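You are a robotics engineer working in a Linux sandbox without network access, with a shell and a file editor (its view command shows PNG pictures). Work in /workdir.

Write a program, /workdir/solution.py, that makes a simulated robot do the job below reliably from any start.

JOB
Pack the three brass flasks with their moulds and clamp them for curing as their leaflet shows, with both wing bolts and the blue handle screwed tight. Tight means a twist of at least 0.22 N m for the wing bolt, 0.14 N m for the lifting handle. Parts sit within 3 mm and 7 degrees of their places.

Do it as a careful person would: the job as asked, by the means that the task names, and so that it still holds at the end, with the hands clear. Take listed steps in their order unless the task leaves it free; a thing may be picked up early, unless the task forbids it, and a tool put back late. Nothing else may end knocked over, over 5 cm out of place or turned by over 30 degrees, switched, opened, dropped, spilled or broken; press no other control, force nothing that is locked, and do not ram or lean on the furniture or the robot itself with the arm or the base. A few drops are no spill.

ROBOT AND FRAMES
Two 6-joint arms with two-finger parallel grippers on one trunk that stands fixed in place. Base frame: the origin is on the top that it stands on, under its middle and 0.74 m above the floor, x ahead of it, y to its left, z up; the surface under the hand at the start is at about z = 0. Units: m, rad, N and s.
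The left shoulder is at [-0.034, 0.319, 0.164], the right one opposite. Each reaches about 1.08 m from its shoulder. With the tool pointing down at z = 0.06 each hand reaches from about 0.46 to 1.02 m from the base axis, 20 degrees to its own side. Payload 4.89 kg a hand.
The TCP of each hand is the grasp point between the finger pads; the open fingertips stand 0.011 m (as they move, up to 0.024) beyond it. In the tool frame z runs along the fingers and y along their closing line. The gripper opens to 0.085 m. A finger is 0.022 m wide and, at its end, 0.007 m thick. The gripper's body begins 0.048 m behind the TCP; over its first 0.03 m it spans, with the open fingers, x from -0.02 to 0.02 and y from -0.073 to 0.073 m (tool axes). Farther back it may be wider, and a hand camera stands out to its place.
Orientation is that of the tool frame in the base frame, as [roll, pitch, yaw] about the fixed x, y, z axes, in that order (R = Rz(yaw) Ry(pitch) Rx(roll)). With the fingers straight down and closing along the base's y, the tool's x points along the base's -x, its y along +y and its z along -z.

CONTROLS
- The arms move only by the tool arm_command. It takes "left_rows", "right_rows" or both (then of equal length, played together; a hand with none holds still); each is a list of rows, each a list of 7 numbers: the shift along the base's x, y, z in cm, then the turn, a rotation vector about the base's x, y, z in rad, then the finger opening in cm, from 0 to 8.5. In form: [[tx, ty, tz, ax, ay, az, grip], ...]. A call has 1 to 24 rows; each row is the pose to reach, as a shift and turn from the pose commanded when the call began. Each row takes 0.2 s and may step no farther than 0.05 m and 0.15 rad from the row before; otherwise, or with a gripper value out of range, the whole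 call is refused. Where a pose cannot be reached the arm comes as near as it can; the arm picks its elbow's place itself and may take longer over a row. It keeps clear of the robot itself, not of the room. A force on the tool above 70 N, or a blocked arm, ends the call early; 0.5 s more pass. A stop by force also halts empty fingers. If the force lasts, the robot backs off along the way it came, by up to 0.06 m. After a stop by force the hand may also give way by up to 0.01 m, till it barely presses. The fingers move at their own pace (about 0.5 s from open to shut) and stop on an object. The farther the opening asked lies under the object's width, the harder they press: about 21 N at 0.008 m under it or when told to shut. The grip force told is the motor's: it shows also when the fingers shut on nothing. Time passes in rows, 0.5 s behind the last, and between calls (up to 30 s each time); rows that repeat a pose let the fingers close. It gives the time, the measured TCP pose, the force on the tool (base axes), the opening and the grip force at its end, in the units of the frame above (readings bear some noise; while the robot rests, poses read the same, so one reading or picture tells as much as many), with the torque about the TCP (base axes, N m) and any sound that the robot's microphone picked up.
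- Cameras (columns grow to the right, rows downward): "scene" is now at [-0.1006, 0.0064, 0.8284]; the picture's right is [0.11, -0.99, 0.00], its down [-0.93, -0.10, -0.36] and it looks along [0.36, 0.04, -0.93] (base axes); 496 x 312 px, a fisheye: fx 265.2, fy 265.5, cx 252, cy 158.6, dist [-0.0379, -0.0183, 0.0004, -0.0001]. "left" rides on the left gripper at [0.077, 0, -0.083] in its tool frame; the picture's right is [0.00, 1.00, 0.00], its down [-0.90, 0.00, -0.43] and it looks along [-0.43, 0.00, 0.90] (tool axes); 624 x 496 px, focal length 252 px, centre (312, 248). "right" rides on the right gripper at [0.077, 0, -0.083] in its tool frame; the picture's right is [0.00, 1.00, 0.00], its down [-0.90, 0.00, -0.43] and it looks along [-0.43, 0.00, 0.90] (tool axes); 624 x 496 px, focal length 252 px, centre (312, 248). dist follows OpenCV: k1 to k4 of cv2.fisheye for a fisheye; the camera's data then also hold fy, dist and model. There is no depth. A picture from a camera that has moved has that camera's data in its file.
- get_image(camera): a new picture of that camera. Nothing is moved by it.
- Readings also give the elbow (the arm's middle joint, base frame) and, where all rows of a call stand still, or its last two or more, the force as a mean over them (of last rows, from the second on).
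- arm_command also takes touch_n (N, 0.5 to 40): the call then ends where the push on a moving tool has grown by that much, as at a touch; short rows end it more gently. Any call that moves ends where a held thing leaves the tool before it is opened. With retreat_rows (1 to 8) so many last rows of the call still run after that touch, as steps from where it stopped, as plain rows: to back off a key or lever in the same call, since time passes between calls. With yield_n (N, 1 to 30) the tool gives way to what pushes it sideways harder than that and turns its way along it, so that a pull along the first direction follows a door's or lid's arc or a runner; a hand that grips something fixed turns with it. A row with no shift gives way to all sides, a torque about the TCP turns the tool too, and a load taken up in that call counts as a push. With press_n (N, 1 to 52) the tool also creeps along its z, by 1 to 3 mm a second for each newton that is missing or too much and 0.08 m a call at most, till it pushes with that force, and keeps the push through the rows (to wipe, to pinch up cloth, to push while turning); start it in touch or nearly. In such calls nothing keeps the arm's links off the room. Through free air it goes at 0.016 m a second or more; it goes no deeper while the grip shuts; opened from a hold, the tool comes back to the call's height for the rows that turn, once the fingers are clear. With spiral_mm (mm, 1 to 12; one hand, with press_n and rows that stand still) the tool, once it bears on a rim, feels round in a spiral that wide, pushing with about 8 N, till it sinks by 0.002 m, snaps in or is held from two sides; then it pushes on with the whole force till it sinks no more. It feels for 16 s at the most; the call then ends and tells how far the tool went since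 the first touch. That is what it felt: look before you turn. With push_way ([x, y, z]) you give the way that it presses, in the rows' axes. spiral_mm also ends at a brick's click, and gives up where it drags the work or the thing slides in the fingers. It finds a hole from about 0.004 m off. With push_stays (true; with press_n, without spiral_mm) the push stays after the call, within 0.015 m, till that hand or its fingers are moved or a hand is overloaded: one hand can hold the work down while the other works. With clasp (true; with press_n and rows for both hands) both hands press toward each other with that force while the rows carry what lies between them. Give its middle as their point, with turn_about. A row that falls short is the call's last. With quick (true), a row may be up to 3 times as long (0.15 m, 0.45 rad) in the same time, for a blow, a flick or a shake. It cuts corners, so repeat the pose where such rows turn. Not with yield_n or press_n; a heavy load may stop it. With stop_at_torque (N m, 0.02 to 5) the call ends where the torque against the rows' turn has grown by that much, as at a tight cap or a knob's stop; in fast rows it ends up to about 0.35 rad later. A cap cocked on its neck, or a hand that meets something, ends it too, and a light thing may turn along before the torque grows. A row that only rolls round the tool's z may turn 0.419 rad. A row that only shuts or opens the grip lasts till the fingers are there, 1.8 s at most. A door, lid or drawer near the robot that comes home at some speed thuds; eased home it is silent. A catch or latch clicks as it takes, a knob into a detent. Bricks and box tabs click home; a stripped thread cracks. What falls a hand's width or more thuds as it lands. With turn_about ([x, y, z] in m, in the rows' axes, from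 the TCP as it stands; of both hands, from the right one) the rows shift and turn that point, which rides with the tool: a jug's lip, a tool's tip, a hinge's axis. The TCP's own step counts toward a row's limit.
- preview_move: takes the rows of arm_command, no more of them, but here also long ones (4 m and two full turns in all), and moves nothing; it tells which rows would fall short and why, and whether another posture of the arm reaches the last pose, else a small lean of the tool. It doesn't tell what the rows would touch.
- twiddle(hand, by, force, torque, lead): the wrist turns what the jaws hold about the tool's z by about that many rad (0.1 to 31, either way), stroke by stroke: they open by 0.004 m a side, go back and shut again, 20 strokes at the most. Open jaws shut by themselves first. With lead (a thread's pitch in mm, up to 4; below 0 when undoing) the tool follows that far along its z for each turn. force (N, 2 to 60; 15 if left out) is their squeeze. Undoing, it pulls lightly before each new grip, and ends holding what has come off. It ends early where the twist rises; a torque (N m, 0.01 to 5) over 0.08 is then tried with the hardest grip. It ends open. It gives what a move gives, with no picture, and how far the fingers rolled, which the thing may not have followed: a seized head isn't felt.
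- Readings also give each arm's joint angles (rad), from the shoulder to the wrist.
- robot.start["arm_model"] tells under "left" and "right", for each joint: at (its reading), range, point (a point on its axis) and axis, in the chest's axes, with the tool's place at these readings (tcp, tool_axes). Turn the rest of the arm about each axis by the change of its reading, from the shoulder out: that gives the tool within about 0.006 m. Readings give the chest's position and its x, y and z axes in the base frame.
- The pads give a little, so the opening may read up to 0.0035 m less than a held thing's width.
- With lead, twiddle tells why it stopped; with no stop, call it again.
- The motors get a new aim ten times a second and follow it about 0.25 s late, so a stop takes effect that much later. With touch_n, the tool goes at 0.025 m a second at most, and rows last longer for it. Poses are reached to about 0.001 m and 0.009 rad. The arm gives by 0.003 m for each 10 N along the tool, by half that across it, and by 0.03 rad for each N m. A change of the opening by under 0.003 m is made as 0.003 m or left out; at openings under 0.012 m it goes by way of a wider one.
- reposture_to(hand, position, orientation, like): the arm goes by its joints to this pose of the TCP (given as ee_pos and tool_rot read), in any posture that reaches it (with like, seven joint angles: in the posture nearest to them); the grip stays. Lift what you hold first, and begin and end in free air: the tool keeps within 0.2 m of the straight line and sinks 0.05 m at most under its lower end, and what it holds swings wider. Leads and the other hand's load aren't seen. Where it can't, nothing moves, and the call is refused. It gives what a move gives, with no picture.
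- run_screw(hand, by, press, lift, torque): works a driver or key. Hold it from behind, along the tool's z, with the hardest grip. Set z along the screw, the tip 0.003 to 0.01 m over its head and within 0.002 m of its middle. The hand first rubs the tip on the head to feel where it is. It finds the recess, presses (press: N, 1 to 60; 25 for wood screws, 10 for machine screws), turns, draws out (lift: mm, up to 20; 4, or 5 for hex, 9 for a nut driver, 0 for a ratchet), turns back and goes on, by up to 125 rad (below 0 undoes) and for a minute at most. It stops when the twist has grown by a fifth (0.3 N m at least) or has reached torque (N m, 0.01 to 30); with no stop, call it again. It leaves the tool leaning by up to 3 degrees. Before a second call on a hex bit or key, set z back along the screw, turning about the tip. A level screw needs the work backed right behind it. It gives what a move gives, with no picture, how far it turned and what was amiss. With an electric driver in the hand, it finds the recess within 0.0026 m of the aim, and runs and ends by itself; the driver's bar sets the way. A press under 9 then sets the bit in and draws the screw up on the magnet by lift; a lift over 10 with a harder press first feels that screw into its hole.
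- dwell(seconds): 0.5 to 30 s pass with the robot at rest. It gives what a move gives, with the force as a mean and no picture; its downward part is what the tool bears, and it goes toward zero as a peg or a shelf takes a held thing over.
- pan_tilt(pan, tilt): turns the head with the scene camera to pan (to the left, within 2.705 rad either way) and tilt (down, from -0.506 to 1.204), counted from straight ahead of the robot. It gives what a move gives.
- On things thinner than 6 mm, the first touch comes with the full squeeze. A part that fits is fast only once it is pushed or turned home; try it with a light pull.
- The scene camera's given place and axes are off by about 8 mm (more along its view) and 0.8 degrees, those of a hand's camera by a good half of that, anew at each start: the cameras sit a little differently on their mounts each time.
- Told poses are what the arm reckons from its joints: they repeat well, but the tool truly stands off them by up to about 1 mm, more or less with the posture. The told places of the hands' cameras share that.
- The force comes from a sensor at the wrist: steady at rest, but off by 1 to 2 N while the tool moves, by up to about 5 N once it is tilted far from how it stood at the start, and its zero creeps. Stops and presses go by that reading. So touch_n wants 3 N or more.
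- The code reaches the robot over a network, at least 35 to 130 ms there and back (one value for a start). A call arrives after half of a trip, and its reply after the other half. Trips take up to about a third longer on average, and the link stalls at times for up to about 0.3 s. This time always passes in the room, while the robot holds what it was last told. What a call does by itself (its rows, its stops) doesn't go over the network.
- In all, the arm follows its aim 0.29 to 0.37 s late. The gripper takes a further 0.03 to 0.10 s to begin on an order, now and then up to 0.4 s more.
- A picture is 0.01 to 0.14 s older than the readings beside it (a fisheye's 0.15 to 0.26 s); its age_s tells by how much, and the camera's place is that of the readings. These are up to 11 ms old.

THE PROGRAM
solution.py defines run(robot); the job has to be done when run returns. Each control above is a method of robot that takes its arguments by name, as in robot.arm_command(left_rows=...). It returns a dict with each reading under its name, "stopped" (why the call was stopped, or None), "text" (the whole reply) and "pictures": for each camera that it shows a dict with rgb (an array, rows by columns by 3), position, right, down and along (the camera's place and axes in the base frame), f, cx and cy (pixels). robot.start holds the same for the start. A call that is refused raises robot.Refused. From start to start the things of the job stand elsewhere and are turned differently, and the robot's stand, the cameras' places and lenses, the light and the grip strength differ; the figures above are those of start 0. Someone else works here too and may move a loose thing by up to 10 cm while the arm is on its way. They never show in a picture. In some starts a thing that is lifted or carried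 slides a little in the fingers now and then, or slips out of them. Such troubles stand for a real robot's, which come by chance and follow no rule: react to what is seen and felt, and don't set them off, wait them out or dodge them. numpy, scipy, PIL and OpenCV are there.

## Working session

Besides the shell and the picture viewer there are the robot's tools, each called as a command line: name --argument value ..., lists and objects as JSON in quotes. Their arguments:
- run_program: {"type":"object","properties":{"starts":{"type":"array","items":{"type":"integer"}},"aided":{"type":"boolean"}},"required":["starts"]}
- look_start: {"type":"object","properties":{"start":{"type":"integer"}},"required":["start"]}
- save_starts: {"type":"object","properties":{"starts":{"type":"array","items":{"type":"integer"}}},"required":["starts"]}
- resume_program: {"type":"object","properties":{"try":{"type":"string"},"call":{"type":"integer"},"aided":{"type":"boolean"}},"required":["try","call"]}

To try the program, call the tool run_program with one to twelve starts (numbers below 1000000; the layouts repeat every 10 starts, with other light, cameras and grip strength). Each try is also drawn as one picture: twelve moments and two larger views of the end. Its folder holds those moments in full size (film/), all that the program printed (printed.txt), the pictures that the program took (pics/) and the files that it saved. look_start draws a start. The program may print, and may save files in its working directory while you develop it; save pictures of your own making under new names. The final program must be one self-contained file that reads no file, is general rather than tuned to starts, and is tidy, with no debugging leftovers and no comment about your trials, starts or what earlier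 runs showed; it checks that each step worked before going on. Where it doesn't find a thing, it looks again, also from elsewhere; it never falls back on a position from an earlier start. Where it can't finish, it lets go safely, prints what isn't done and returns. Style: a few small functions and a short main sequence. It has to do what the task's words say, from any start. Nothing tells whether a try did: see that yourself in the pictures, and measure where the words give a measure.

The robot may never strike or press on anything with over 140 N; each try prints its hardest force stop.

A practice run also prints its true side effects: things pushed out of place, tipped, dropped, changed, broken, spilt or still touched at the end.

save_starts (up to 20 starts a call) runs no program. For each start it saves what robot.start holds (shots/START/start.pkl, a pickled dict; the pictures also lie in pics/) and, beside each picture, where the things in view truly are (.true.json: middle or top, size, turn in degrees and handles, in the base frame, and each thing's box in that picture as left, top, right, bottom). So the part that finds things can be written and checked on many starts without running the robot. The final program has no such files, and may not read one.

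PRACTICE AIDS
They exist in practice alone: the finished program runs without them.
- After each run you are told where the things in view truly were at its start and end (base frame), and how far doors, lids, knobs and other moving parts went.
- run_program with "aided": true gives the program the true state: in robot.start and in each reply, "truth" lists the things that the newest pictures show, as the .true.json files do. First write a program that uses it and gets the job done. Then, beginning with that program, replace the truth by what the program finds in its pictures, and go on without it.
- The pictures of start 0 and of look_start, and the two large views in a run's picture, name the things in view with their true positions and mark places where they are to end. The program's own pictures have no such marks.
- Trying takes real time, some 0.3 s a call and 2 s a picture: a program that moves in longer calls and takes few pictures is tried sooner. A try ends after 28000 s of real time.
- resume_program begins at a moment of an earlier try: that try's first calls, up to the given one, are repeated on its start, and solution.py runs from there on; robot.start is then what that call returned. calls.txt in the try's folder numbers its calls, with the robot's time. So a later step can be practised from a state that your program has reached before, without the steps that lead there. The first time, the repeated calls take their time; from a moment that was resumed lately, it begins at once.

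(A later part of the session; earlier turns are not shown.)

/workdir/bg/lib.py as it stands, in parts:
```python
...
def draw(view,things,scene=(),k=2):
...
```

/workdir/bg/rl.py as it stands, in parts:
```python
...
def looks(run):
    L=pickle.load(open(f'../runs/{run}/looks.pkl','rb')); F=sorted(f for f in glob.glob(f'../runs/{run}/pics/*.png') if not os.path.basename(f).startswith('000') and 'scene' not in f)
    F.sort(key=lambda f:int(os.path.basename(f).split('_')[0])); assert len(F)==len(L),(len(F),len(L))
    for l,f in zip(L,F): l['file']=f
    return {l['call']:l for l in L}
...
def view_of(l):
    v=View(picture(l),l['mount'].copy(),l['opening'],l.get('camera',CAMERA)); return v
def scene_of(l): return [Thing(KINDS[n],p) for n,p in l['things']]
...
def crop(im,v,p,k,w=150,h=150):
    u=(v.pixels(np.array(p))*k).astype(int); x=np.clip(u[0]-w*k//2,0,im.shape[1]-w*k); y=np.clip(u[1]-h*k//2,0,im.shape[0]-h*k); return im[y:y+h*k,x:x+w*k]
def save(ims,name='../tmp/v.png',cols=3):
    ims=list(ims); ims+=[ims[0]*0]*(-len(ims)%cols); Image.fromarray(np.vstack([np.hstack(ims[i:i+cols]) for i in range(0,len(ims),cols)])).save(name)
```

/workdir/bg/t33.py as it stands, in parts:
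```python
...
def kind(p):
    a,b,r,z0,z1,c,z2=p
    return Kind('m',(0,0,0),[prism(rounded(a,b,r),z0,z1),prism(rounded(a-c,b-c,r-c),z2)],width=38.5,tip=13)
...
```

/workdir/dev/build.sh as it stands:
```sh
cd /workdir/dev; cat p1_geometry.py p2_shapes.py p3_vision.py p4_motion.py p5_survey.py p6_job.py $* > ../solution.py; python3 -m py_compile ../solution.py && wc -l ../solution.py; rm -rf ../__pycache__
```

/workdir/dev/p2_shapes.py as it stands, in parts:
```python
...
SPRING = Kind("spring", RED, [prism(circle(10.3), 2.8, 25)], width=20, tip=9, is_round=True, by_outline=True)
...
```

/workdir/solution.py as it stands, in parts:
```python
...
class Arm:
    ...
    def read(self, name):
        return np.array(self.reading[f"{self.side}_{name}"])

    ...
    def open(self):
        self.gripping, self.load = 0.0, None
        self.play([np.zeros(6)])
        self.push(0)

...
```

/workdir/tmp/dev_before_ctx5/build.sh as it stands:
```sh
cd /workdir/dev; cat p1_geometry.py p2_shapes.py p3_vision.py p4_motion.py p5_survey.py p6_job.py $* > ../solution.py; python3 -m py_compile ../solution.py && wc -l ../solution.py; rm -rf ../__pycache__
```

```bash
cd /workdir/runs; grep -B6 -A3 "met something" 046_start51/log.txt | cut -c1-200 | head -44; echo; grep -B5 -A2 "fell short" 046_start63/log.txt | cut -c1-260 | head -20
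```

```text
 262  468.6 refit 0.3 pressure plate+1 s 0.68 moved [-0.  -0.8  0.1] 
 273  502.4 examine spring 4 views 0.91 at [439.2 135.3  14.1] tilt 1 
 273  502.4 find_again spring from [493.6  80.7   0. ] to [439.2 135.3   0. ] tilt 0 fallen False 
 273  502.4 recover [('handl', [473.0, -362.0, 27.0], 0)]
 273  502.4 == spring
 275  507.9 refit 0.5 spring+0 s 0.84 moved [-0.   0.2  1.1] 
 277  511.7 take  spring  FAILED the fingers met something beside the spring
 277  511.7 insert  spring  FAILED the fingers met something beside the spring
 277  511.7 == recover
 299  550.6 refit 0.3 pressure plate+1 s 0.64 moved [ 0.4 -0.4 -0.1] 
 310  585.7 examine spring 4 views 0.91 at [439.3 135.1  13.9] tilt 1 
 310  585.7 find_again spring from [439.2 135.5   0. ] to [439.3 135.1   0. ] tilt 0 fallen False 
 310  585.7 recover [('handl', [473.0, -362.0, 27.0], 0)]
 310  585.7 == spring
 312  591.5 refit 0.5 spring+0 s 0.89 moved [-0.3  0.1  1.6] 
 314  595.3 take  spring  FAILED the fingers met something beside the spring
 314  595.3 insert  spring  FAILED the fingers met something beside the spring
 314  595.3 == recover
 338  636.4 refit 0.3 pressure plate+1 s 0.61 moved [-0.1 -0.4 -0. ] 
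 349  670.5 examine spring 4 views 0.86 at [439.1 135.2  14.4] tilt 0 

  78  165.7 insert upper half on seat [ 0.3 -0.2 -0.1] on base [  0.4  -0.4 179.7]
  78  165.7 == lid
  79  170.0    ! left  ["left hand out of reach, approached as far as the arm can: row 10 (row 10: the arm would meet the robot's body; short by 0.004 m and 0.0 rad)"] [0.2, 0.6, 0.2]
  80  170.0 refit 0.5 lid+0 s 0.84 moved [-0.2  0.3  0.1] 
  81  171.5    ! left  ["left hand out of reach, approached as far as the arm can: row 1 (row 1: the arm would meet the robot's body; short by 0.016 m and 0.0 rad)"] [-0.1, 0.3, 0.4]
  81  171.5    play failed: the arm fell short miss [ 2.   2.9 17.3 -0.2  0.3 -0.2] F [-0.1  0.3  0.4] at [ 233.  -443.7   63. ] q [1.22, 1.12, 0.57, 1.69, 1.57, -0.22] 
  81  171.5 take  lid  FAILED the arm fell short
  81  171.5 insert  lid  FAILED the arm fell short
  81  171.5 == recover
 103  210.0 refit 0.3 base+3 s 0.69 moved [-0.3 -0.3 -0. ] 
```

```bash
cd /workdir/dev; export OMP_NUM_THREADS=1; grep -A8 "349  670.5 ==" ../runs/046_start51/log.txt | cut -c1-160; grep -n "^277\|^ 277\|^276" ../runs/046_start51/calls.txt | cut -c1-300; python3 - <<'E'
from rl import *
L=looks('046_start51'); ims=[]
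for k in (275,312):
    v=view_of(L[k]); T=scene_of(L[k]); ims.append(draw(v,[t for t in T if t.kind is SPRING],T,1)); print(k,L[k]['aim'].round(2))
save(ims,cols=2)
E
```

```text
 349  670.5 == spring
 351  678.0 refit 0.5 spring+0 s 0.90 moved [ 0.1 -0.4  0.6] 
 355  684.7 take spring left cost 0.8 tilt 1 aside 0 w 0.0201 g 23.1
 359  697.0 sight_spring spring s 0.53/0.51 slid [ 0.1 -0.3 -0.  -0.   0. ] 
 359  697.0 refit 0.3 pressure plate+1 s 0.74 moved [-0.2  0.8  0.1] 
 363  705.0    ! left stopped in row 2 (left hand): it sank and bears again, or is held from two sides; the commanded pose is now the measured one ['the left to
 363  705.0 set_down left True miss [-0.4  0.2 -0.5 -0.1 -0.1 -0.1] F [-0.4  0.5  0.1]
 366  707.6 refit 0.3 pressure plate+1 s 0.77 moved [-0.1  0.8  0.9] 
 366  707.6 refit 0.4 spring+0 s 0.83 moved [-0.2  0.  -0.2] 
276:276 510.1 s arm_command
277:277 511.7 s arm_command
275 [[-0.59 -0.81 -0.    0.44]
 [-0.81  0.59  0.    0.14]
 [-0.    0.   -1.    0.09]
 [ 0.    0.    0.    1.  ]]
312 [[-0.37 -0.93 -0.    0.44]
 [-0.93  0.37  0.    0.14]
 [-0.    0.   -1.    0.09]
 [ 0.    0.    0.    1.  ]]
```

View /workdir/tmp/v.png

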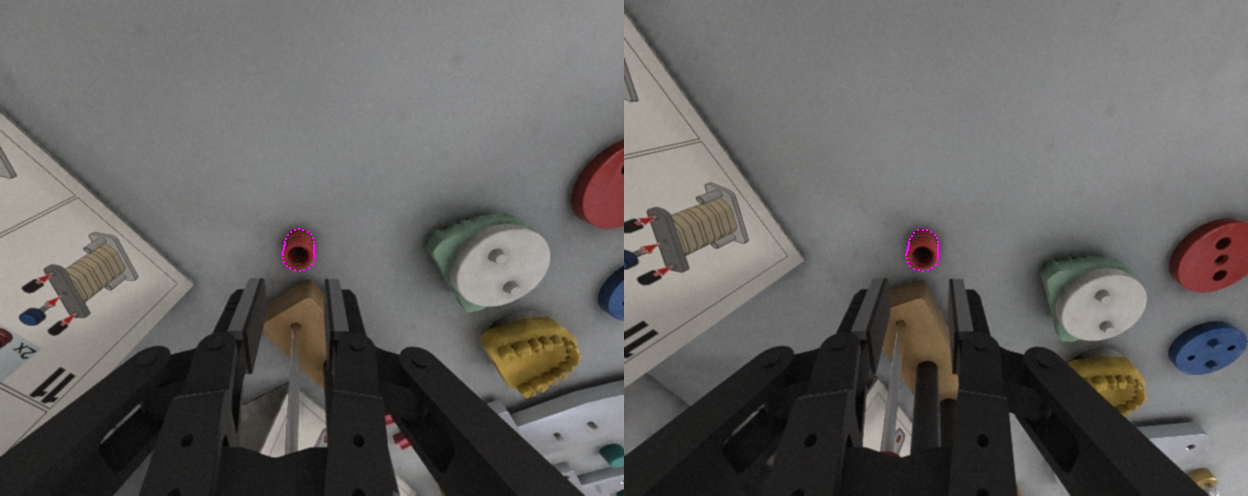

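```bash
cd /workdir/dev; bash build.sh; cat > lint.py <<'E'
import ast,re,collections
s=open('../solution.py').read(); t=ast.parse(s)
words=collections.Counter(re.findall(r'[A-Za-z_]\w*',s))
defs=[n.name for n in ast.walk(t) if isinstance(n,(ast.FunctionDef,ast.ClassDef))]+[n.id for n in ast.walk(t) if isinstance(n,ast.Name) and isinstance(n.ctx,ast.Store)]+[n.attr for n in ast.walk(t) if isinstance(n,ast.Attribute) and isinstance(n.ctx,ast.Store)]
print('unused',{d for d in defs if words[d]<2})
top=collections.Counter([n.name for n in t.body if isinstance(n,(ast.FunctionDef,ast.ClassDef))]+[x.id for n in t.body if isinstance(n,ast.Assign) for tg in n.targets for x in ast.walk(tg) if isinstance(x,ast.Name)])
print('twice',[k for k,v in top.items() if v>1])
import builtins
known=set(defs)|set(dir(builtins))|{a.arg for n in ast.walk(t) if isinstance(n,ast.arguments) for a in n.args+n.kwonlyargs+[x for x in (n.vararg,n.kwarg) if x]}|{(a.asname or a.name) for n in ast.walk(t) if isinstance(n,(ast.Import,ast.ImportFrom)) for a in n.names}|{n.name for n in ast.walk(t) if isinstance(n,ast.ExceptHandler)}
print('undefined',{n.id for n in ast.walk(t) if isinstance(n,ast.Name) and n.id not in known})
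print('long',[(i+1,len(l)) for i,l in enumerate(s.splitlines()) if len(l)>120])
print('longest functions',sorted(((n.end_lineno-n.lineno+1,n.name) for n in ast.walk(t) if isinstance(n,ast.FunctionDef)),reverse=True)[:8])
E
python3 lint.py; mkdir -p old/e53; cp p[1-6]_*.py old/e53/; bash build.sh hooks.py
```

```text
1852 ../solution.py
unused set()
twice []
undefined set()
long [(209, 124), (270, 127), (277, 122), (286, 123), (558, 131), (567, 123), (596, 121), (602, 126), (662, 122), (783, 123), (891, 122), (931, 123), (974, 131), (1131, 123), (1218, 123), (1223, 121), (1231, 131), (1237, 126), (1244, 121), (1246, 124), (1276, 125), (1279, 136), (1284, 126), (1292, 127), (1310, 123), (1412, 123), (1480, 122), (1670, 122), (1725, 122), (1749, 124), (1782, 127), (1837, 125)]
longest functions [(33, 'proposals'), (24, 'best_plan'), (22, 'fit'), (20, 'pack_and_clamp'), (19, 'take_one'), (18, 'square_up'), (18, 'match_edges'), (17, 'edges_of')]
1985 ../solution.py
```

run_program --starts '[64,66,70,71,72,73,74,75,77,78,79]'

```text
start 64: the program ran to its end; ended at 1077 s after 647 calls; force stops 0; side effects: none; picture: runs/050_start64/film.png
truly, at the start (base frame, m): flask clamp base middle [0.258, -0.157, 0.031], turned -91.0 degrees; lower flask half middle [0.161, -0.101, 0.015], turned -90.0 degrees; bridge mould middle [0.439, 0.028, 0.013], turned -80.0 degrees; upper flask half middle [0.185, -0.312, 0.009], turned -84.0 degrees; flask lid middle [0.261, -0.456, 0.006], turned -97.0 degrees; lower flask half middle [0.253, 0.006, 0.015], turned -88.0 degrees; bridge mould middle [0.409, 0.109, 0.013], turned -89.0 degrees; upper flask half middle [0.334, -0.312, 0.009], turned -91.0 degrees; flask lid middle [0.345, -0.451,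 0.006], turned -92.0 degrees; lower flask half middle [0.365, 0.004, 0.015], turned -99.0 degrees; bridge mould middle [0.168, 0.08, 0.013], turned -96.0 degrees; upper flask half middle [0.46, -0.119, 0.009], turned -88.0 degrees; flask lid middle [0.483, -0.229, 0.006], turned -90.0 degrees; pressure plate middle [0.384, -0.153, 0.01], turned -96.0 degrees; clamp spring middle [0.446, -0.035, 0.013], turned -92.0 degrees; clamp spring middle [0.462, 0.133, 0.013], turned -78.0 degrees
truly, at the end (base frame, m): flask clamp base middle [0.257, -0.157, 0.031], turned -91.0 degrees; lower flask half middle [0.257, -0.157, 0.026], turned -92.0 degrees; upper flask half middle [0.256, -0.157, 0.039], turned -92.0 degrees; flask lid middle [0.256, -0.157, 0.051], turned -92.0 degrees; lower flask half middle [0.257, -0.156, 0.112], turned -91.0 degrees; upper flask half middle [0.257, -0.156, 0.125], turned -90.0 degrees; flask lid middle [0.257, -0.157, 0.094], turned -91.0 degrees; lower flask half middle [0.257, -0.157, 0.069], turned -92.0 degrees; upper flask half middle [0.257, -0.157, 0.082], turned -92.0 degrees; flask lid middle [0.257, -0.157, 0.137], turned -90.0 degrees; pressure plate middle [0.257, -0.158, 0.151], turned -92.0 degrees; clamp spring middle [0.255, -0.218, 0.168], turned -99.0 degrees; clamp spring middle [0.259, -0.098, 0.168], turned -115.0 degrees; wing bolt middle [0.259, -0.097, 0.128], turned -54.0 degrees; wing bolt middle [0.256, -0.217, 0.128], turned -47.0 degrees; lifting handle middle [0.257, -0.158, 0.177], turned -46.0 degrees
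Done.

start 66: the program ran to its end; ended at 1438 s after 748 calls; force stops 0; side effects: none; picture: runs/050_start66/film.png
truly, at the start (base frame, m): flask clamp base middle [0.286, -0.361, 0.031], turned -80.0 degrees; lower flask half middle [0.18, -0.294, 0.015], turned -97.0 degrees; bridge mould middle [0.325, -0.092, 0.013], turned -106.0 degrees; upper flask half middle [0.192, -0.491, 0.009], turned -86.0 degrees; flask lid middle [0.18, -0.648, 0.006], turned -74.0 degrees; lower flask half middle [0.281, -0.205, 0.015], turned -104.0 degrees; bridge mould middle [0.442, -0.088, 0.013], turned -96.0 degrees; upper flask half middle [0.277, -0.511, 0.009], turned -84.0 degrees; flask lid middle [0.308, -0.626, 0.006], turned -101.0 degrees; lower flask half middle [0.384, -0.199, 0.015], turned -88.0 degrees; bridge mould middle [0.15, -0.17, 0.013], turned -109.0 degrees; upper flask half middle [0.473, -0.291, 0.009], turned -90.0 degrees; flask lid middle [0.488, -0.413, 0.006], turned -84.0 degrees; pressure plate middle [0.399, -0.361, 0.01], turned -87.0 degrees; clamp spring middle [0.476, -0.209, 0.013], turned -98.0 degrees; clamp spring middle [0.467, -0.163, 0.013], turned -82.0 degrees
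truly, at the end (base frame, m): flask clamp base middle [0.285, -0.361, 0.031], turned -80.0 degrees; lower flask half middle [0.285, -0.36, 0.069], turned -80.0 degrees; upper flask half middle [0.285, -0.36, 0.082], turned -80.0 degrees; flask lid middle [0.285, -0.361, 0.051], turned -80.0 degrees; lower flask half middle [0.285, -0.361, 0.026], turned -81.0 degrees; upper flask half middle [0.285, -0.362, 0.039], turned -81.0 degrees; flask lid middle [0.285, -0.361, 0.094], turned -80.0 degrees; lower flask half middle [0.286, -0.36, 0.112], turned -79.0 degrees; upper flask half middle [0.285, -0.36, 0.125], turned -79.0 degrees; flask lid middle [0.285, -0.36, 0.137], turned -79.0 degrees; pressure plate middle [0.286, -0.361, 0.151], turned -80.0 degrees; clamp spring middle [0.296, -0.42, 0.168], turned -92.0 degrees; clamp spring middle [0.275, -0.303, 0.168], turned -70.0 degrees; wing bolt middle [0.275, -0.302, 0.128], turned -45.0 degrees; wing bolt middle [0.296, -0.42, 0.127], turned -102.0 degrees; lifting handle middle [0.286, -0.361, 0.177], turned -91.0 degrees
Looking again: the lower half is not where it should be.
Looking again: the upper half had to be slid out of a cramped place.
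Done.

start 70: the program ran to its end; ended at 1123 s after 664 calls; force stops 0; side effects: none; picture: runs/050_start70/film.png
truly, at the start (base frame, m): flask clamp base middle [0.289, -0.143, 0.031], turned -95.0 degrees; lower flask half middle [0.129, -0.122, 0.015], turned -56.0 degrees; bridge mould middle [0.326, 0.129, 0.013], turned -81.0 degrees; upper flask half middle [0.178, -0.299, 0.009], turned -56.0 degrees; flask lid middle [0.228, -0.459, 0.006], turned -81.0 degrees; lower flask half middle [0.349, 0.005, 0.015], turned -83.0 degrees; bridge mould middle [0.407, 0.123, 0.013], turned -104.0 degrees; upper flask half middle [0.281, -0.317, 0.009], turned -99.0 degrees; flask lid middle [0.355, -0.468, 0.006], turned -68.0 degrees; lower flask half middle [0.419, -0.003, 0.015], turned -90.0 degrees; bridge mould middle [0.163, 0.111, 0.013], turned -114.0 degrees; upper flask half middle [0.495, -0.095, 0.009], turned -83.0 degrees; flask lid middle [0.457, -0.214, 0.006], turned -79.0 degrees; pressure plate middle [0.376, -0.156, 0.01], turned -96.0 degrees; clamp spring middle [0.478, 0.027, 0.013], turned -68.0 degrees; clamp spring middle [0.479, 0.126, 0.013], turned -75.0 degrees
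truly, at the end (base frame, m): flask clamp base middle [0.289, -0.142, 0.031], turned -95.0 degrees; lower flask half middle [0.289, -0.144, 0.069], turned -95.0 degrees; upper flask half middle [0.289, -0.144, 0.039], turned -95.0 degrees; flask lid middle [0.289, -0.143, 0.051], turned -95.0 degrees; lower flask half middle [0.289, -0.142, 0.112], turned -95.0 degrees; upper flask half middle [0.289, -0.142, 0.125], turned -94.0 degrees; flask lid middle [0.29, -0.144, 0.094], turned -95.0 degrees; lower flask half middle [0.29, -0.143, 0.026], turned -95.0 degrees; upper flask half middle [0.29, -0.144, 0.082], turned -95.0 degrees; flask lid middle [0.289, -0.143, 0.137], turned -94.0 degrees; pressure plate middle [0.289, -0.143, 0.151], turned -95.0 degrees; clamp spring middle [0.294, -0.083, 0.168], turned -72.0 degrees; clamp spring middle [0.283, -0.202, 0.168], turned -89.0 degrees; wing bolt middle [0.294, -0.083, 0.128], turned -56.0 degrees; wing bolt middle [0.284, -0.202, 0.128], turned -81.0 degrees; lifting handle middle [0.289, -0.143, 0.177], turned -106.0 degrees
Looking again: the left hand does not hold its part.
Done.

start 71: the program ran to its end; ended at 1614 s after 906 calls; force stops 0; side effects: none; picture: runs/050_start71/film.png
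truly, at the start (base frame, m): flask clamp base middle [0.268, -0.152, 0.031], turned -92.0 degrees; lower flask half middle [0.18, -0.043, 0.015], turned -93.0 degrees; bridge mould middle [0.329, 0.103, 0.013], turned -98.0 degrees; upper flask half middle [0.142, -0.266, 0.009], turned -108.0 degrees; flask lid middle [0.242, -0.438, 0.006], turned -111.0 degrees; lower flask half middle [0.266, -0.003, 0.015], turned -78.0 degrees; bridge mould middle [0.403, 0.129, 0.013], turned -107.0 degrees; upper flask half middle [0.347, -0.329, 0.009], turned -98.0 degrees; flask lid middle [0.367, -0.461, 0.006], turned -75.0 degrees; lower flask half middle [0.394, 0.005, 0.015], turned -86.0 degrees; bridge mould middle [0.164, 0.087, 0.013], turned -69.0 degrees; upper flask half middle [0.462, -0.081, 0.009], turned -89.0 degrees; flask lid middle [0.465, -0.217, 0.006], turned -77.0 degrees; pressure plate middle [0.364, -0.148, 0.01], turned -97.0 degrees; clamp spring middle [0.473, 0.013, 0.013], turned -81.0 degrees; clamp spring middle [0.494, 0.081, 0.013], turned -112.0 degrees
truly, at the end (base frame, m): flask clamp base middle [0.268, -0.152, 0.031], turned -92.0 degrees; lower flask half middle [0.268, -0.152, 0.112], turned -91.0 degrees; upper flask half middle [0.268, -0.153, 0.039], turned -92.0 degrees; flask lid middle [0.268, -0.153, 0.051], turned -92.0 degrees; lower flask half middle [0.268, -0.152, 0.026], turned -92.0 degrees; upper flask half middle [0.268, -0.152, 0.082], turned -92.0 degrees; flask lid middle [0.269, -0.151, 0.094], turned -92.0 degrees; lower flask half middle [0.268, -0.152, 0.069], turned -93.0 degrees; upper flask half middle [0.267, -0.152, 0.125], turned -90.0 degrees; flask lid middle [0.267, -0.152, 0.137],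 turned -90.0 degrees; pressure plate middle [0.267, -0.152, 0.151], turned -92.0 degrees; clamp spring middle [0.269, -0.092, 0.168], turned -84.0 degrees; clamp spring middle [0.266, -0.212, 0.168], turned -112.0 degrees; wing bolt middle [0.27, -0.092, 0.128], turned -83.0 degrees; wing bolt middle [0.266, -0.212, 0.128], turned -76.0 degrees; lifting handle middle [0.267, -0.152, 0.177], turned -88.0 degrees
Looking again: the left hand does not hold its part.
Looking again: the left hand does not hold its part.
Looking again: there is no room to take the pink mould.
Looking again: the fallen pink mould had to be laid down anew.
Looking again: the left hand does not hold its part.
Looking again: the fallen pink mould had to be laid down anew.
Done.

start 72: the program ran to its end; ended at 1004 s after 621 calls; force stops 0; side effects: none; picture: runs/050_start72/film.png
truly, at the start (base frame, m): flask clamp base middle [0.254, -0.151, 0.031], turned -108.0 degrees; lower flask half middle [0.24, 0.003, 0.015], turned -110.0 degrees; bridge mould middle [0.344, 0.12, 0.013], turned -96.0 degrees; upper flask half middle [0.251, -0.294, 0.009], turned -88.0 degrees; flask lid middle [0.141, -0.298, 0.006], turned -113.0 degrees; lower flask half middle [0.343, 0.007, 0.015], turned -92.0 degrees; bridge mould middle [0.408, 0.122, 0.013], turned -74.0 degrees; upper flask half middle [0.331, -0.321, 0.009], turned -102.0 degrees; flask lid middle [0.227, -0.454, 0.006], turned -119.0 degrees; lower flask half middle [0.408, -0.005, 0.015], turned -89.0 degrees; bridge mould middle [0.147, 0.037, 0.013], turned -100.0 degrees; upper flask half middle [0.477, -0.086, 0.009], turned -91.0 degrees; flask lid middle [0.472, -0.234, 0.006], turned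 -92.0 degrees; pressure plate middle [0.41, -0.198, 0.01], turned -89.0 degrees; clamp spring middle [0.413, -0.088, 0.013], turned -83.0 degrees; clamp spring middle [0.483, 0.072, 0.013], turned -71.0 degrees
truly, at the end (base frame, m): flask clamp base middle [0.254, -0.151, 0.031], turned -107.0 degrees; lower flask half middle [0.254, -0.15, 0.112], turned -107.0 degrees; upper flask half middle [0.254, -0.15, 0.039], turned -108.0 degrees; flask lid middle [0.255, -0.15, 0.094], turned -107.0 degrees; lower flask half middle [0.254, -0.151, 0.026], turned -108.0 degrees; upper flask half middle [0.254, -0.151, 0.125], turned -106.0 degrees; flask lid middle [0.254, -0.151, 0.051], turned -107.0 degrees; lower flask half middle [0.254, -0.151, 0.069], turned -108.0 degrees; upper flask half middle [0.255, -0.151, 0.082], turned -108.0 degrees; flask lid middle [0.254, -0.15, 0.137], turned -106.0 degrees; pressure plate middle [0.254, -0.15, 0.151], turned -108.0 degrees; clamp spring middle [0.236, -0.207, 0.168], turned -77.0 degrees; clamp spring middle [0.272, -0.093, 0.168], turned -61.0 degrees; wing bolt middle [0.272, -0.093, 0.128], turned -88.0 degrees; wing bolt middle [0.236, -0.208, 0.128], turned -84.0 degrees; lifting handle middle [0.254, -0.15, 0.177], turned -85.0 degrees
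Done.

start 73: the program ran to its end; ended at 1234 s after 694 calls; force stops 0; side effects: none; picture: runs/050_start73/film.png
truly, at the start (base frame, m): flask clamp base middle [0.286, -0.16, 0.031], turned -92.0 degrees; lower flask half middle [0.192, -0.033, 0.015], turned -111.0 degrees; bridge mould middle [0.341, 0.121, 0.013], turned -77.0 degrees; upper flask half middle [0.129, -0.171, 0.009], turned -87.0 degrees; flask lid middle [0.229, -0.435, 0.006], turned -83.0 degrees; lower flask half middle [0.276, -0.011, 0.015], turned -83.0 degrees; bridge mould middle [0.409, 0.107, 0.013], turned -101.0 degrees; upper flask half middle [0.367, -0.319, 0.009], turned -57.0 degrees; flask lid middle [0.33, -0.446, 0.006], turned -75.0 degrees; lower flask half middle [0.389, 0.003, 0.015], turned -93.0 degrees; bridge mould middle [0.237, 0.145, 0.013], turned -74.0 degrees; upper flask half middle [0.487, -0.098, 0.009], turned -90.0 degrees; flask lid middle [0.486, -0.222, 0.006], turned -91.0 degrees; pressure plate middle [0.409, -0.17, 0.01], turned -87.0 degrees; clamp spring middle [0.454, -0.014, 0.013], turned -90.0 degrees; clamp spring middle [0.453, 0.031, 0.013], turned -82.0 degrees
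truly, at the end (base frame, m): flask clamp base middle [0.286, -0.16, 0.031], turned -92.0 degrees; lower flask half middle [0.287, -0.16, 0.069], turned -92.0 degrees; upper flask half middle [0.287, -0.161, 0.082], turned -92.0 degrees; flask lid middle [0.286, -0.161, 0.094], turned -92.0 degrees; lower flask half middle [0.287, -0.16, 0.026], turned -92.0 degrees; upper flask half middle [0.287, -0.16, 0.039], turned -92.0 degrees; flask lid middle [0.287, -0.161, 0.051], turned -92.0 degrees; lower flask half middle [0.287, -0.16, 0.112], turned -92.0 degrees; upper flask half middle [0.287, -0.16, 0.125], turned -92.0 degrees; flask lid middle [0.287, -0.16, 0.137], turned -92.0 degrees; pressure plate middle [0.286, -0.159, 0.151], turned -92.0 degrees; clamp spring middle [0.284, -0.219, 0.168], turned -93.0 degrees; clamp spring middle [0.288, -0.099, 0.168], turned -87.0 degrees; wing bolt middle [0.288, -0.1, 0.128], turned -76.0 degrees; wing bolt middle [0.284, -0.22, 0.128], turned -77.0 degrees; lifting handle middle [0.286, -0.159, 0.177], turned -96.0 degrees
Looking again: the arm fell short.
Looking again: the lid had to be slid out of a cramped place.
Done.

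start 74: the program ran to its end; ended at 1081 s after 622 calls; force stops 0; side effects: none; picture: runs/050_start74/film.png
truly, at the start (base frame, m): flask clamp base middle [0.258, -0.157, 0.031], turned -91.0 degrees; lower flask half middle [0.161, -0.101, 0.015], turned -90.0 degrees; bridge mould middle [0.439, 0.028, 0.013], turned -80.0 degrees; upper flask half middle [0.185, -0.312, 0.009], turned -84.0 degrees; flask lid middle [0.261, -0.456, 0.006], turned -97.0 degrees; lower flask half middle [0.253, 0.006, 0.015], turned -88.0 degrees; bridge mould middle [0.409, 0.109, 0.013], turned -89.0 degrees; upper flask half middle [0.334, -0.312, 0.009], turned -91.0 degrees; flask lid middle [0.345, -0.451, 0.006], turned -92.0 degrees; lower flask half middle [0.365, 0.004, 0.015], turned -99.0 degrees; bridge mould middle [0.168, 0.08, 0.013], turned -96.0 degrees; upper flask half middle [0.46, -0.119, 0.009], turned -88.0 degrees; flask lid middle [0.483, -0.229, 0.006], turned -90.0 degrees; pressure plate middle [0.384, -0.153, 0.01], turned -96.0 degrees; clamp spring middle [0.446, -0.035, 0.013], turned -92.0 degrees; clamp spring middle [0.462, 0.133, 0.013], turned -78.0 degrees
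truly, at the end (base frame, m): flask clamp base middle [0.258, -0.157, 0.031], turned -91.0 degrees; lower flask half middle [0.258, -0.158, 0.112], turned -91.0 degrees; upper flask half middle [0.258, -0.157, 0.039], turned -91.0 degrees; flask lid middle [0.258, -0.157, 0.051], turned -91.0 degrees; lower flask half middle [0.258, -0.157, 0.026], turned -91.0 degrees; upper flask half middle [0.258, -0.158, 0.125], turned -90.0 degrees; flask lid middle [0.259, -0.157, 0.094], turned -91.0 degrees; lower flask half middle [0.259, -0.158, 0.069], turned -92.0 degrees; upper flask half middle [0.259, -0.158, 0.082], turned -92.0 degrees; flask lid middle [0.258, -0.158, 0.137], turned -90.0 degrees; pressure plate middle [0.258, -0.158, 0.151], turned -91.0 degrees; clamp spring middle [0.257, -0.217, 0.168], turned -93.0 degrees; clamp spring middle [0.259, -0.098, 0.168], turned -115.0 degrees; wing bolt middle [0.259, -0.097, 0.128], turned -58.0 degrees; wing bolt middle [0.257, -0.217, 0.128], turned -56.0 degrees; lifting handle middle [0.258, -0.158, 0.177], turned -54.0 degrees
Done.

start 75: the program ran to its end; ended at 1709 s after 922 calls; force stops 0; side effects: none; picture: runs/050_start75/film.png
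truly, at the start (base frame, m): flask clamp base middle [0.265, -0.161, 0.031], turned -86.0 degrees; lower flask half middle [0.207, -0.016, 0.015], turned -77.0 degrees; bridge mould middle [0.313, 0.092, 0.013], turned -88.0 degrees; upper flask half middle [0.23, -0.306, 0.009], turned -92.0 degrees; flask lid middle [0.136, -0.303, 0.006], turned -98.0 degrees; lower flask half middle [0.32, -0.007, 0.015], turned -90.0 degrees; bridge mould middle [0.388, 0.135, 0.013], turned -91.0 degrees; upper flask half middle [0.319, -0.31, 0.009], turned -104.0 degrees; flask lid middle [0.295, -0.427, 0.006], turned -57.0 degrees; lower flask half middle [0.393, 0.005, 0.015], turned -99.0 degrees; bridge mould middle [0.127, -0.008, 0.013], turned -118.0 degrees; upper flask half middle [0.466, -0.072, 0.009], turned -86.0 degrees; flask lid middle [0.457, -0.212, 0.006], turned -98.0 degrees; pressure plate middle [0.361, -0.15, 0.01], turned -74.0 degrees; clamp spring middle [0.472, 0.028, 0.013], turned -88.0 degrees; clamp spring middle [0.467, 0.128, 0.013], turned -101.0 degrees
truly, at the end (base frame, m): flask clamp base middle [0.265, -0.161, 0.031], turned -86.0 degrees; lower flask half middle [0.265, -0.161, 0.112], turned -86.0 degrees; upper flask half middle [0.265, -0.161, 0.082], turned -87.0 degrees; flask lid middle [0.265, -0.161, 0.051], turned -87.0 degrees; lower flask half middle [0.265, -0.161, 0.026], turned -87.0 degrees; upper flask half middle [0.265, -0.161, 0.039], turned -87.0 degrees; flask lid middle [0.264, -0.161, 0.137], turned -85.0 degrees; lower flask half middle [0.265, -0.161, 0.069], turned -87.0 degrees; upper flask half middle [0.265, -0.161, 0.125], turned -86.0 degrees; flask lid middle [0.265, -0.161, 0.094], turned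 -87.0 degrees; pressure plate middle [0.264, -0.161, 0.151], turned -86.0 degrees; clamp spring middle [0.261, -0.102, 0.168], turned -82.0 degrees; clamp spring middle [0.268, -0.221, 0.168], turned -94.0 degrees; wing bolt middle [0.261, -0.101, 0.128], turned -64.0 degrees; wing bolt middle [0.268, -0.22, 0.128], turned -61.0 degrees; lifting handle middle [0.264, -0.161, 0.177], turned -47.0 degrees
Looking again: the left hand does not hold its part.
Looking again: the left hand does not hold its part.
Looking again: the left hand does not hold its part.
Looking again: the fallen lid had to be laid down anew.
Looking again: the fallen lid had to be laid down anew.
Looking again: the left hand does not hold its part.
Looking again: the fallen lid had to be laid down anew.
Done.

start 77: the program ran to its end; ended at 1179 s after 665 calls; force stops 0; side effects: none; picture: runs/050_start77/film.png
truly, at the start (base frame, m): flask clamp base middle [0.297, -0.155, 0.031], turned -77.0 degrees; lower flask half middle [0.118, -0.056, 0.015], turned -64.0 degrees; bridge mould middle [0.364, 0.131, 0.013], turned -87.0 degrees; upper flask half middle [0.175, -0.325, 0.009], turned -119.0 degrees; flask lid middle [0.209, -0.465, 0.006], turned -109.0 degrees; lower flask half middle [0.327, 0.001, 0.015], turned -113.0 degrees; bridge mould middle [0.433, 0.114, 0.013], turned -95.0 degrees; upper flask half middle [0.307, -0.313, 0.009], turned -84.0 degrees; flask lid middle [0.317, -0.428, 0.006], turned -108.0 degrees; lower flask half middle [0.415, -0.004, 0.015], turned -88.0 degrees; bridge mould middle [0.206, 0.126, 0.013], turned -73.0 degrees; upper flask half middle [0.475, -0.109, 0.009], turned -89.0 degrees; flask lid middle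 [0.465, -0.226, 0.006], turned -93.0 degrees; pressure plate middle [0.398, -0.194, 0.01], turned -95.0 degrees; clamp spring middle [0.48, -0.018, 0.013], turned -124.0 degrees; clamp spring middle [0.479, 0.035, 0.013], turned -86.0 degrees
truly, at the end (base frame, m): flask clamp base middle [0.297, -0.155, 0.031], turned -78.0 degrees; lower flask half middle [0.297, -0.155, 0.026], turned -78.0 degrees; upper flask half middle [0.297, -0.155, 0.039], turned -78.0 degrees; flask lid middle [0.297, -0.155, 0.051], turned -78.0 degrees; lower flask half middle [0.298, -0.156, 0.069], turned -78.0 degrees; upper flask half middle [0.297, -0.155, 0.125], turned -77.0 degrees; flask lid middle [0.298, -0.155, 0.094], turned -77.0 degrees; lower flask half middle [0.298, -0.155, 0.112], turned -77.0 degrees; upper flask half middle [0.298, -0.156, 0.082], turned -78.0 degrees; flask lid middle [0.297, -0.155, 0.137], turned -76.0 degrees; pressure plate middle [0.297, -0.155, 0.151], turned -78.0 degrees; clamp spring middle [0.31, -0.214, 0.168], turned -102.0 degrees; clamp spring middle [0.284, -0.097, 0.168], turned -74.0 degrees; wing bolt middle [0.284, -0.096, 0.128], turned -45.0 degrees; wing bolt middle [0.31, -0.213, 0.128], turned -44.0 degrees; lifting handle middle [0.297, -0.155, 0.177], turned -72.0 degrees
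Looking again: the lid had to be slid out of a cramped place.
Done.

start 78: the program ran to its end; ended at 1043 s after 622 calls; force stops 0; side effects: none; picture: runs/050_start78/film.png
truly, at the start (base frame, m): flask clamp base middle [0.312, -0.159, 0.031], turned -91.0 degrees; lower flask half middle [0.142, -0.046, 0.015], turned -100.0 degrees; bridge mould middle [0.419, 0.046, 0.013], turned -84.0 degrees; upper flask half middle [0.191, -0.273, 0.009], turned -60.0 degrees; flask lid middle [0.266, -0.429, 0.006], turned -92.0 degrees; lower flask half middle [0.22, -0.022, 0.015], turned -99.0 degrees; bridge mould middle [0.41, 0.134, 0.013], turned -77.0 degrees; upper flask half middle [0.325, -0.297, 0.009], turned -86.0 degrees; flask lid middle [0.405, -0.405, 0.006], turned -98.0 degrees; lower flask half middle [0.396, -0.05, 0.015], turned -89.0 degrees; bridge mould middle [0.22, 0.085, 0.013], turned -68.0 degrees; upper flask half middle [0.472, -0.063, 0.009], turned -87.0 degrees; flask lid middle [0.48, -0.214, 0.006], turned -82.0 degrees; pressure plate middle [0.4, -0.188, 0.01], turned -96.0 degrees; clamp spring middle [0.501, 0.013, 0.013], turned -79.0 degrees; clamp spring middle [0.488, 0.099, 0.013], turned -100.0 degrees
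truly, at the end (base frame, m): flask clamp base middle [0.312, -0.159, 0.031], turned -91.0 degrees; lower flask half middle [0.312, -0.159, 0.026], turned -92.0 degrees; upper flask half middle [0.312, -0.159, 0.039], turned -92.0 degrees; flask lid middle [0.312, -0.159, 0.137], turned -90.0 degrees; lower flask half middle [0.313, -0.16, 0.069], turned -92.0 degrees; upper flask half middle [0.313, -0.16, 0.082], turned -91.0 degrees; flask lid middle [0.312, -0.159, 0.051], turned -91.0 degrees; lower flask half middle [0.312, -0.159, 0.112], turned -91.0 degrees; upper flask half middle [0.312, -0.159, 0.125], turned -90.0 degrees; flask lid middle [0.312, -0.159, 0.094], turned -91.0 degrees; pressure plate middle [0.312, -0.159, 0.151], turned -91.0 degrees; clamp spring middle [0.311, -0.219, 0.168], turned -79.0 degrees; clamp spring middle [0.313, -0.099, 0.168], turned -100.0 degrees; wing bolt middle [0.313, -0.099, 0.128], turned -56.0 degrees; wing bolt middle [0.311, -0.219, 0.128], turned -81.0 degrees; lifting handle middle [0.312, -0.159, 0.177], turned -104.0 degrees
Done.

start 79: the program ran to its end; ended at 1098 s after 665 calls; force stops 0; side effects: none; picture: runs/050_start79/film.png
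truly, at the start (base frame, m): flask clamp base middle [0.263, -0.154, 0.031], turned -100.0 degrees; lower flask half middle [0.142, -0.019, 0.015], turned -98.0 degrees; bridge mould middle [0.311, 0.116, 0.013], turned -80.0 degrees; upper flask half middle [0.198, -0.314, 0.009], turned -103.0 degrees; flask lid middle [0.216, -0.447, 0.006], turned -114.0 degrees; lower flask half middle [0.278, 0.0, 0.015], turned -77.0 degrees; bridge mould middle [0.42, 0.116, 0.013], turned -102.0 degrees; upper flask half middle [0.309, -0.311, 0.009], turned -91.0 degrees; flask lid middle [0.313, -0.44, 0.006], turned -99.0 degrees; lower flask half middle [0.383, 0.0, 0.015], turned -78.0 degrees; bridge mould middle [0.184, 0.111, 0.013], turned -57.0 degrees; upper flask half middle [0.471, -0.157, 0.009], turned -96.0 degrees; flask lid middle [0.491, -0.278, 0.006], turned -87.0 degrees; pressure plate middle [0.4, -0.143, 0.01], turned -84.0 degrees; clamp spring middle [0.511, -0.065, 0.013], turned -83.0 degrees; clamp spring middle [0.453, -0.031, 0.013], turned -62.0 degrees
truly, at the end (base frame, m): flask clamp base middle [0.263, -0.154, 0.031], turned -99.0 degrees; lower flask half middle [0.263, -0.153, 0.026], turned -100.0 degrees; upper flask half middle [0.263, -0.153, 0.039], turned -100.0 degrees; flask lid middle [0.264, -0.154, 0.051], turned -100.0 degrees; lower flask half middle [0.262, -0.153, 0.112], turned -98.0 degrees; upper flask half middle [0.263, -0.154, 0.082], turned -100.0 degrees; flask lid middle [0.263, -0.154, 0.094], turned -99.0 degrees; lower flask half middle [0.264, -0.154, 0.069], turned -100.0 degrees; upper flask half middle [0.262, -0.153, 0.125], turned -98.0 degrees; flask lid middle [0.263, -0.153, 0.137], turned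 -98.0 degrees; pressure plate middle [0.263, -0.154, 0.151], turned -99.0 degrees; clamp spring middle [0.273, -0.095, 0.168], turned -79.0 degrees; clamp spring middle [0.253, -0.213, 0.168], turned -77.0 degrees; wing bolt middle [0.273, -0.095, 0.128], turned -67.0 degrees; wing bolt middle [0.253, -0.213, 0.128], turned -83.0 degrees; lifting handle middle [0.263, -0.154, 0.177], turned -90.0 degrees
Looking again: the lower half is not where it should be.
Done.
```

```bash
cd /workdir/runs; for s in 75 71; do grep -n "FAILED\|examine\|lay_down\|take \|play failed" 050_start$s/log.txt | grep -B1 -A22 -m1 "play failed" | grep -v "insert " | cut -d: -f2- | cut -c1-190; echo; done
```

```text
  48  122.6    play failed: the left hand does not hold its part miss [ 0.3 -0.5  0.2 -0.1  0.  -0. ] F [-0.1  0.2 -0.2] at [321.8  -6.7  81.6] q [0.75, 0.2, 2.08, 2.28, 1.57, 2.32] 
  48  122.6 take  lower half  FAILED the left hand does not hold its part
  80  195.9 examine lower half 4 views 0.82 at [325.6  -6.3  10.9] tilt 0 
  86  211.1 take lower half left cost 3.9 tilt 8 aside 0 w 0.0480 g 22.4
 100  232.5 take yellow mould left cost 0.0 tilt 1 aside 0 w 0.0382 g 19.4
 113  252.2 take upper half left cost 0.2 tilt 1 aside 0 w 0.0480 g 22.7
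 128  278.7 take lid left cost 2.3 tilt 16 aside 0 w 0.0480 g 25.0
 142  298.9 take lower half left cost 0.2 tilt 1 aside 0 w 0.0480 g 23.1
 156  322.4 take blue mould left cost 0.9 tilt 1 aside 0 w 0.0382 g 19.7
 169  342.0 take upper half left cost 0.1 tilt 1 aside 0 w 0.0480 g 19.8
 184  367.2 take lid left cost 0.9 tilt 1 aside 0 w 0.0480 g 22.2
 197  386.4 take lower half left cost 0.1 tilt 1 aside 0 w 0.0480 g 22.6
 212  408.9 take pink mould left cost 5.4 tilt 32 aside 0 w 0.0382 g 19.7
 226  429.8 take upper half left cost 0.2 tilt 1 aside 0 w 0.0480 g 22.3
 239  450.1 take lid left cost 0.3 tilt 1 aside 0 w 0.0480 g 22.0
 240  452.0    play failed: the left hand does not hold its part miss [  33.1 -146.9  -37.4   -0.3   -0.    14.3] F [0.  0.2 0.2] at [ 299.4 -307.   174.4] q [1.08, 0.68, 1.09, 1.78, 1.57, -
 271  518.3 examine lid 4 views 0.71 at [ 229.5 -400.7    4.7] tilt 179 
 277  539.1 take lid left cost 3.5 tilt 12 aside 0 w 0.0480 g 24.2
 278  541.1    play failed: the left hand does not hold its part miss [ -46.3 -316.3  -45.4    0.4    1.   -25. ] F [0.5 0.  0.5] at [ 301.5 -322.5  123.5] q [1.04, 0.84, 0.9, 1.58, 1.44, -2
 278  541.1 lay_down  left  FAILED the left hand does not hold its part

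  48  117.1 take lower half left cost 0.5 tilt 1 aside 0 w 0.0480 g 37.3
  62  137.7    play failed: the left hand does not hold its part miss [-0.2  0.2 -0.1 -0.1 -0.1  0.3] F [0.3 0.7 0.7] at [328.3 103.1  37. ] q [0.61, 0.16, 2.29, 2.38, 1.69, -1.09] 
  62  137.7 take  yellow mould  FAILED the left hand does not hold its part
  95  208.5 examine yellow mould 4 views 0.72 at [245.   74.4  10.4] tilt 0 
 101  221.6 take yellow mould left cost 0.2 tilt 1 aside 0 w 0.0384 g 36.7
 115  246.4 take upper half left cost 0.9 tilt 1 aside 0 w 0.0480 g 37.3
 129  267.6 take lid left cost 0.9 tilt 8 aside 0 w 0.0480 g 37.9
 142  287.2 take lower half left cost 0.1 tilt 1 aside 0 w 0.0480 g 37.7
 155  310.1 take blue mould left cost 0.9 tilt 1 aside 0 w 0.0384 g 37.4
 168  330.0 take upper half left cost 0.1 tilt 1 aside 0 w 0.0480 g 37.5
 181  352.5 take lid left cost 1.6 tilt 8 aside 0 w 0.0480 g 37.8
 196  375.7 take lower half left cost 0.0 tilt 1 aside 0 w 0.0480 g 37.3
 210  396.8 take pink mould left cost 0.2 tilt 1 aside 0 w 0.0384 g 36.8
 212  400.9    play failed: the left hand does not hold its part miss [-0.3 -0.7 -0.8  0.1  0.1 -0.1] F [0.1 0.2 0.1] at [ 267.1 -153.5  194.2] q [1.0, 0.3, 1.61, 1.92, 1.57, -0.6] 
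 244  469.4 examine pink mould 4 views 0.48 at [ 264.8 -152.1  124.4] tilt 94 
 255  493.5 examine pink mould 4 views 0.00 at [161.3  91.7  12.9] tilt 12 
 265  518.7 examine pink mould 4 views 0.00 at [ 572.5 -169.4  123.3] tilt 74 
 277  546.0 examine pink mould 4 views 0.00 at [ 565.6 -162.   126.4] tilt 99 
 310  633.6 examine pink mould 4 views 0.50 at [ 265.1 -151.9  124.6] tilt 92 
 320  658.9 examine pink mould 4 views 0.00 at [ 569.8 -173.7  132.2] tilt 94 
 326  675.8 take pink mould left cost 6.4 tilt 12 aside 0 w 0.0583 g 29.5
```

```bash
cd /workdir/runs; awk '$1>=278 && $1<=520' 050_start75/log.txt | grep "examine\|lay_down\|take \|play failed\| ! " | grep -v "insert " | cut -c1-170 | head -30; echo; awk '$1>=265 && $1<=470' 050_start71/log.txt | grep "examine\|lay_down\|take \|play failed\| ! \|FAILED" | cut -c1-170 | head -30; cd ../dev; export OMP_NUM_THREADS=1; python3 - <<'E'
from rl import *
L=looks('050_start71'); ks=[k for k in sorted(L) if k<=244][-4:]; ims=[]
T=scene_of(L[[k for k in sorted(L) if k>320][0]]); m=[t for t in T if t.kind.name=='pink mould']
for k in ks:
    v=view_of(L[k]); ims.append(crop(draw(v,m,T,2),v,m[0].middle,2,170,170))
save(ims,cols=4)
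E
```

```text
 278  541.1    ! left stopped in row 4 (left hand): the held thing left the tool; the commanded pose is now the measured one [] [0.5, 0.0, 0.5]
 278  541.1    play failed: the left hand does not hold its part miss [ -46.3 -316.3  -45.4    0.4    1.   -25. ] F [0.5 0.  0.5] at [ 301.5 -322.5  123.5] q [1.04, 0.84,
 278  541.1 lay_down  left  FAILED the left hand does not hold its part
 312  615.5 examine lid 4 views 0.74 at [ 260.8 -369.3    5. ] tilt 179 
 320  639.8 take lid left cost 4.8 tilt 30 aside 0 w 0.0480 g 25.0
 325  653.5 lay_down left at [386.4  12.2  45.8] tilt 90
 358  726.3 examine lid 4 views 0.71 at [385.9  21.   46. ] tilt 90 
 364  760.9 take lid left cost 1.1 tilt 1 aside 0 w 0.0480 g 25.0
 369  771.4 lay_down left at [386.4  16.1  19.6] tilt 30
 401  842.6 examine lid 4 views 0.81 at [385.2  16.6   7.9] tilt 0 
 407  855.9 take lid left cost 0.2 tilt 1 aside 0 w 0.0480 g 22.1
 409  859.5    ! left stopped in row 6 (left hand): the held thing left the tool; the commanded pose is now the measured one ['heard: thud'] [0.0, -0.6, 0.2]
 409  859.5    play failed: the left hand does not hold its part miss [30.2 22.3 -6.8  0.1 -0.1 -0.1] F [ 0.  -0.6  0.2] at [ 296.2 -137.8  205. ] q [0.95, 0.28, 1.61, 1.
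 440  929.9 examine lid 4 views 0.69 at [ 492.3 -113.8    4.8] tilt 178 
 447  953.5 take lid left cost 41.2 tilt 54 aside 0 w 0.0480 g 24.6
 453  970.1 lay_down left at [146.4  -7.4  41.7] tilt 70
 487 1048.7 examine lid 4 views 0.87 at [150.4 -31.9   8. ] tilt 0 
 494 1065.1 take lid left cost 0.9 tilt 1 aside 0 w 0.0480 g 22.2
 510 1087.8 take pressure plate left cost 1.5 tilt 16 aside 0 w 0.0378 g 19.9

 265  518.7 examine pink mould 4 views 0.00 at [ 572.5 -169.4  123.3] tilt 74 
 277  546.0 examine pink mould 4 views 0.00 at [ 565.6 -162.   126.4] tilt 99 
 277  546.0 insert  pink mould  FAILED there is no room to take the pink mould
 310  633.6 examine pink mould 4 views 0.50 at [ 265.1 -151.9  124.6] tilt 92 
 320  658.9 examine pink mould 4 views 0.00 at [ 569.8 -173.7  132.2] tilt 94 
 326  675.8 take pink mould left cost 6.4 tilt 12 aside 0 w 0.0583 g 29.5
 331  686.9 lay_down left at [366.6 -20.8  14.8] tilt 55
 331  686.9 insert  pink mould  FAILED the fallen pink mould had to be laid down anew
 363  755.1 examine pink mould 4 views 0.78 at [366.5 -18.9  10.4] tilt 0 
 369  769.6 take pink mould left cost 0.8 tilt 1 aside 0 w 0.0384 g 36.9
 371  774.0    ! left stopped in row 11 (left hand): the held thing left the tool; the commanded pose is now the measured one ['heard: thud'] [0.5, -0.3, -0.5]
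 371  774.0    play failed: the left hand does not hold its part miss [30.7 20.8 -2.9  0.  -0.1 19.1] F [ 0.5 -0.3 -0.5] at [ 298.1 -131.7  192.1] q [0.94, 0.28, 1.65, 1.
 371  774.0 insert  pink mould  FAILED the left hand does not hold its part
 406  846.7 examine pink mould 4 views 0.75 at [288.  -54.9  18.3] tilt 19 
 412  860.8 take pink mould left cost 2.8 tilt 20 aside 0 w 0.0583 g 29.4
 417  870.5 lay_down left at [367.  -12.2  -2. ] tilt 0
 417  870.5 insert  pink mould  FAILED the fallen pink mould had to be laid down anew
 447  936.7 examine pink mould 4 views 0.77 at [367.1 -12.   10.4] tilt 0 
 453  949.7 take pink mould left cost 0.2 tilt 1 aside 0 w 0.0384 g 36.8
 467  970.2 take upper half left cost 0.0 tilt 1 aside 0 w 0.0480 g 37.7
```

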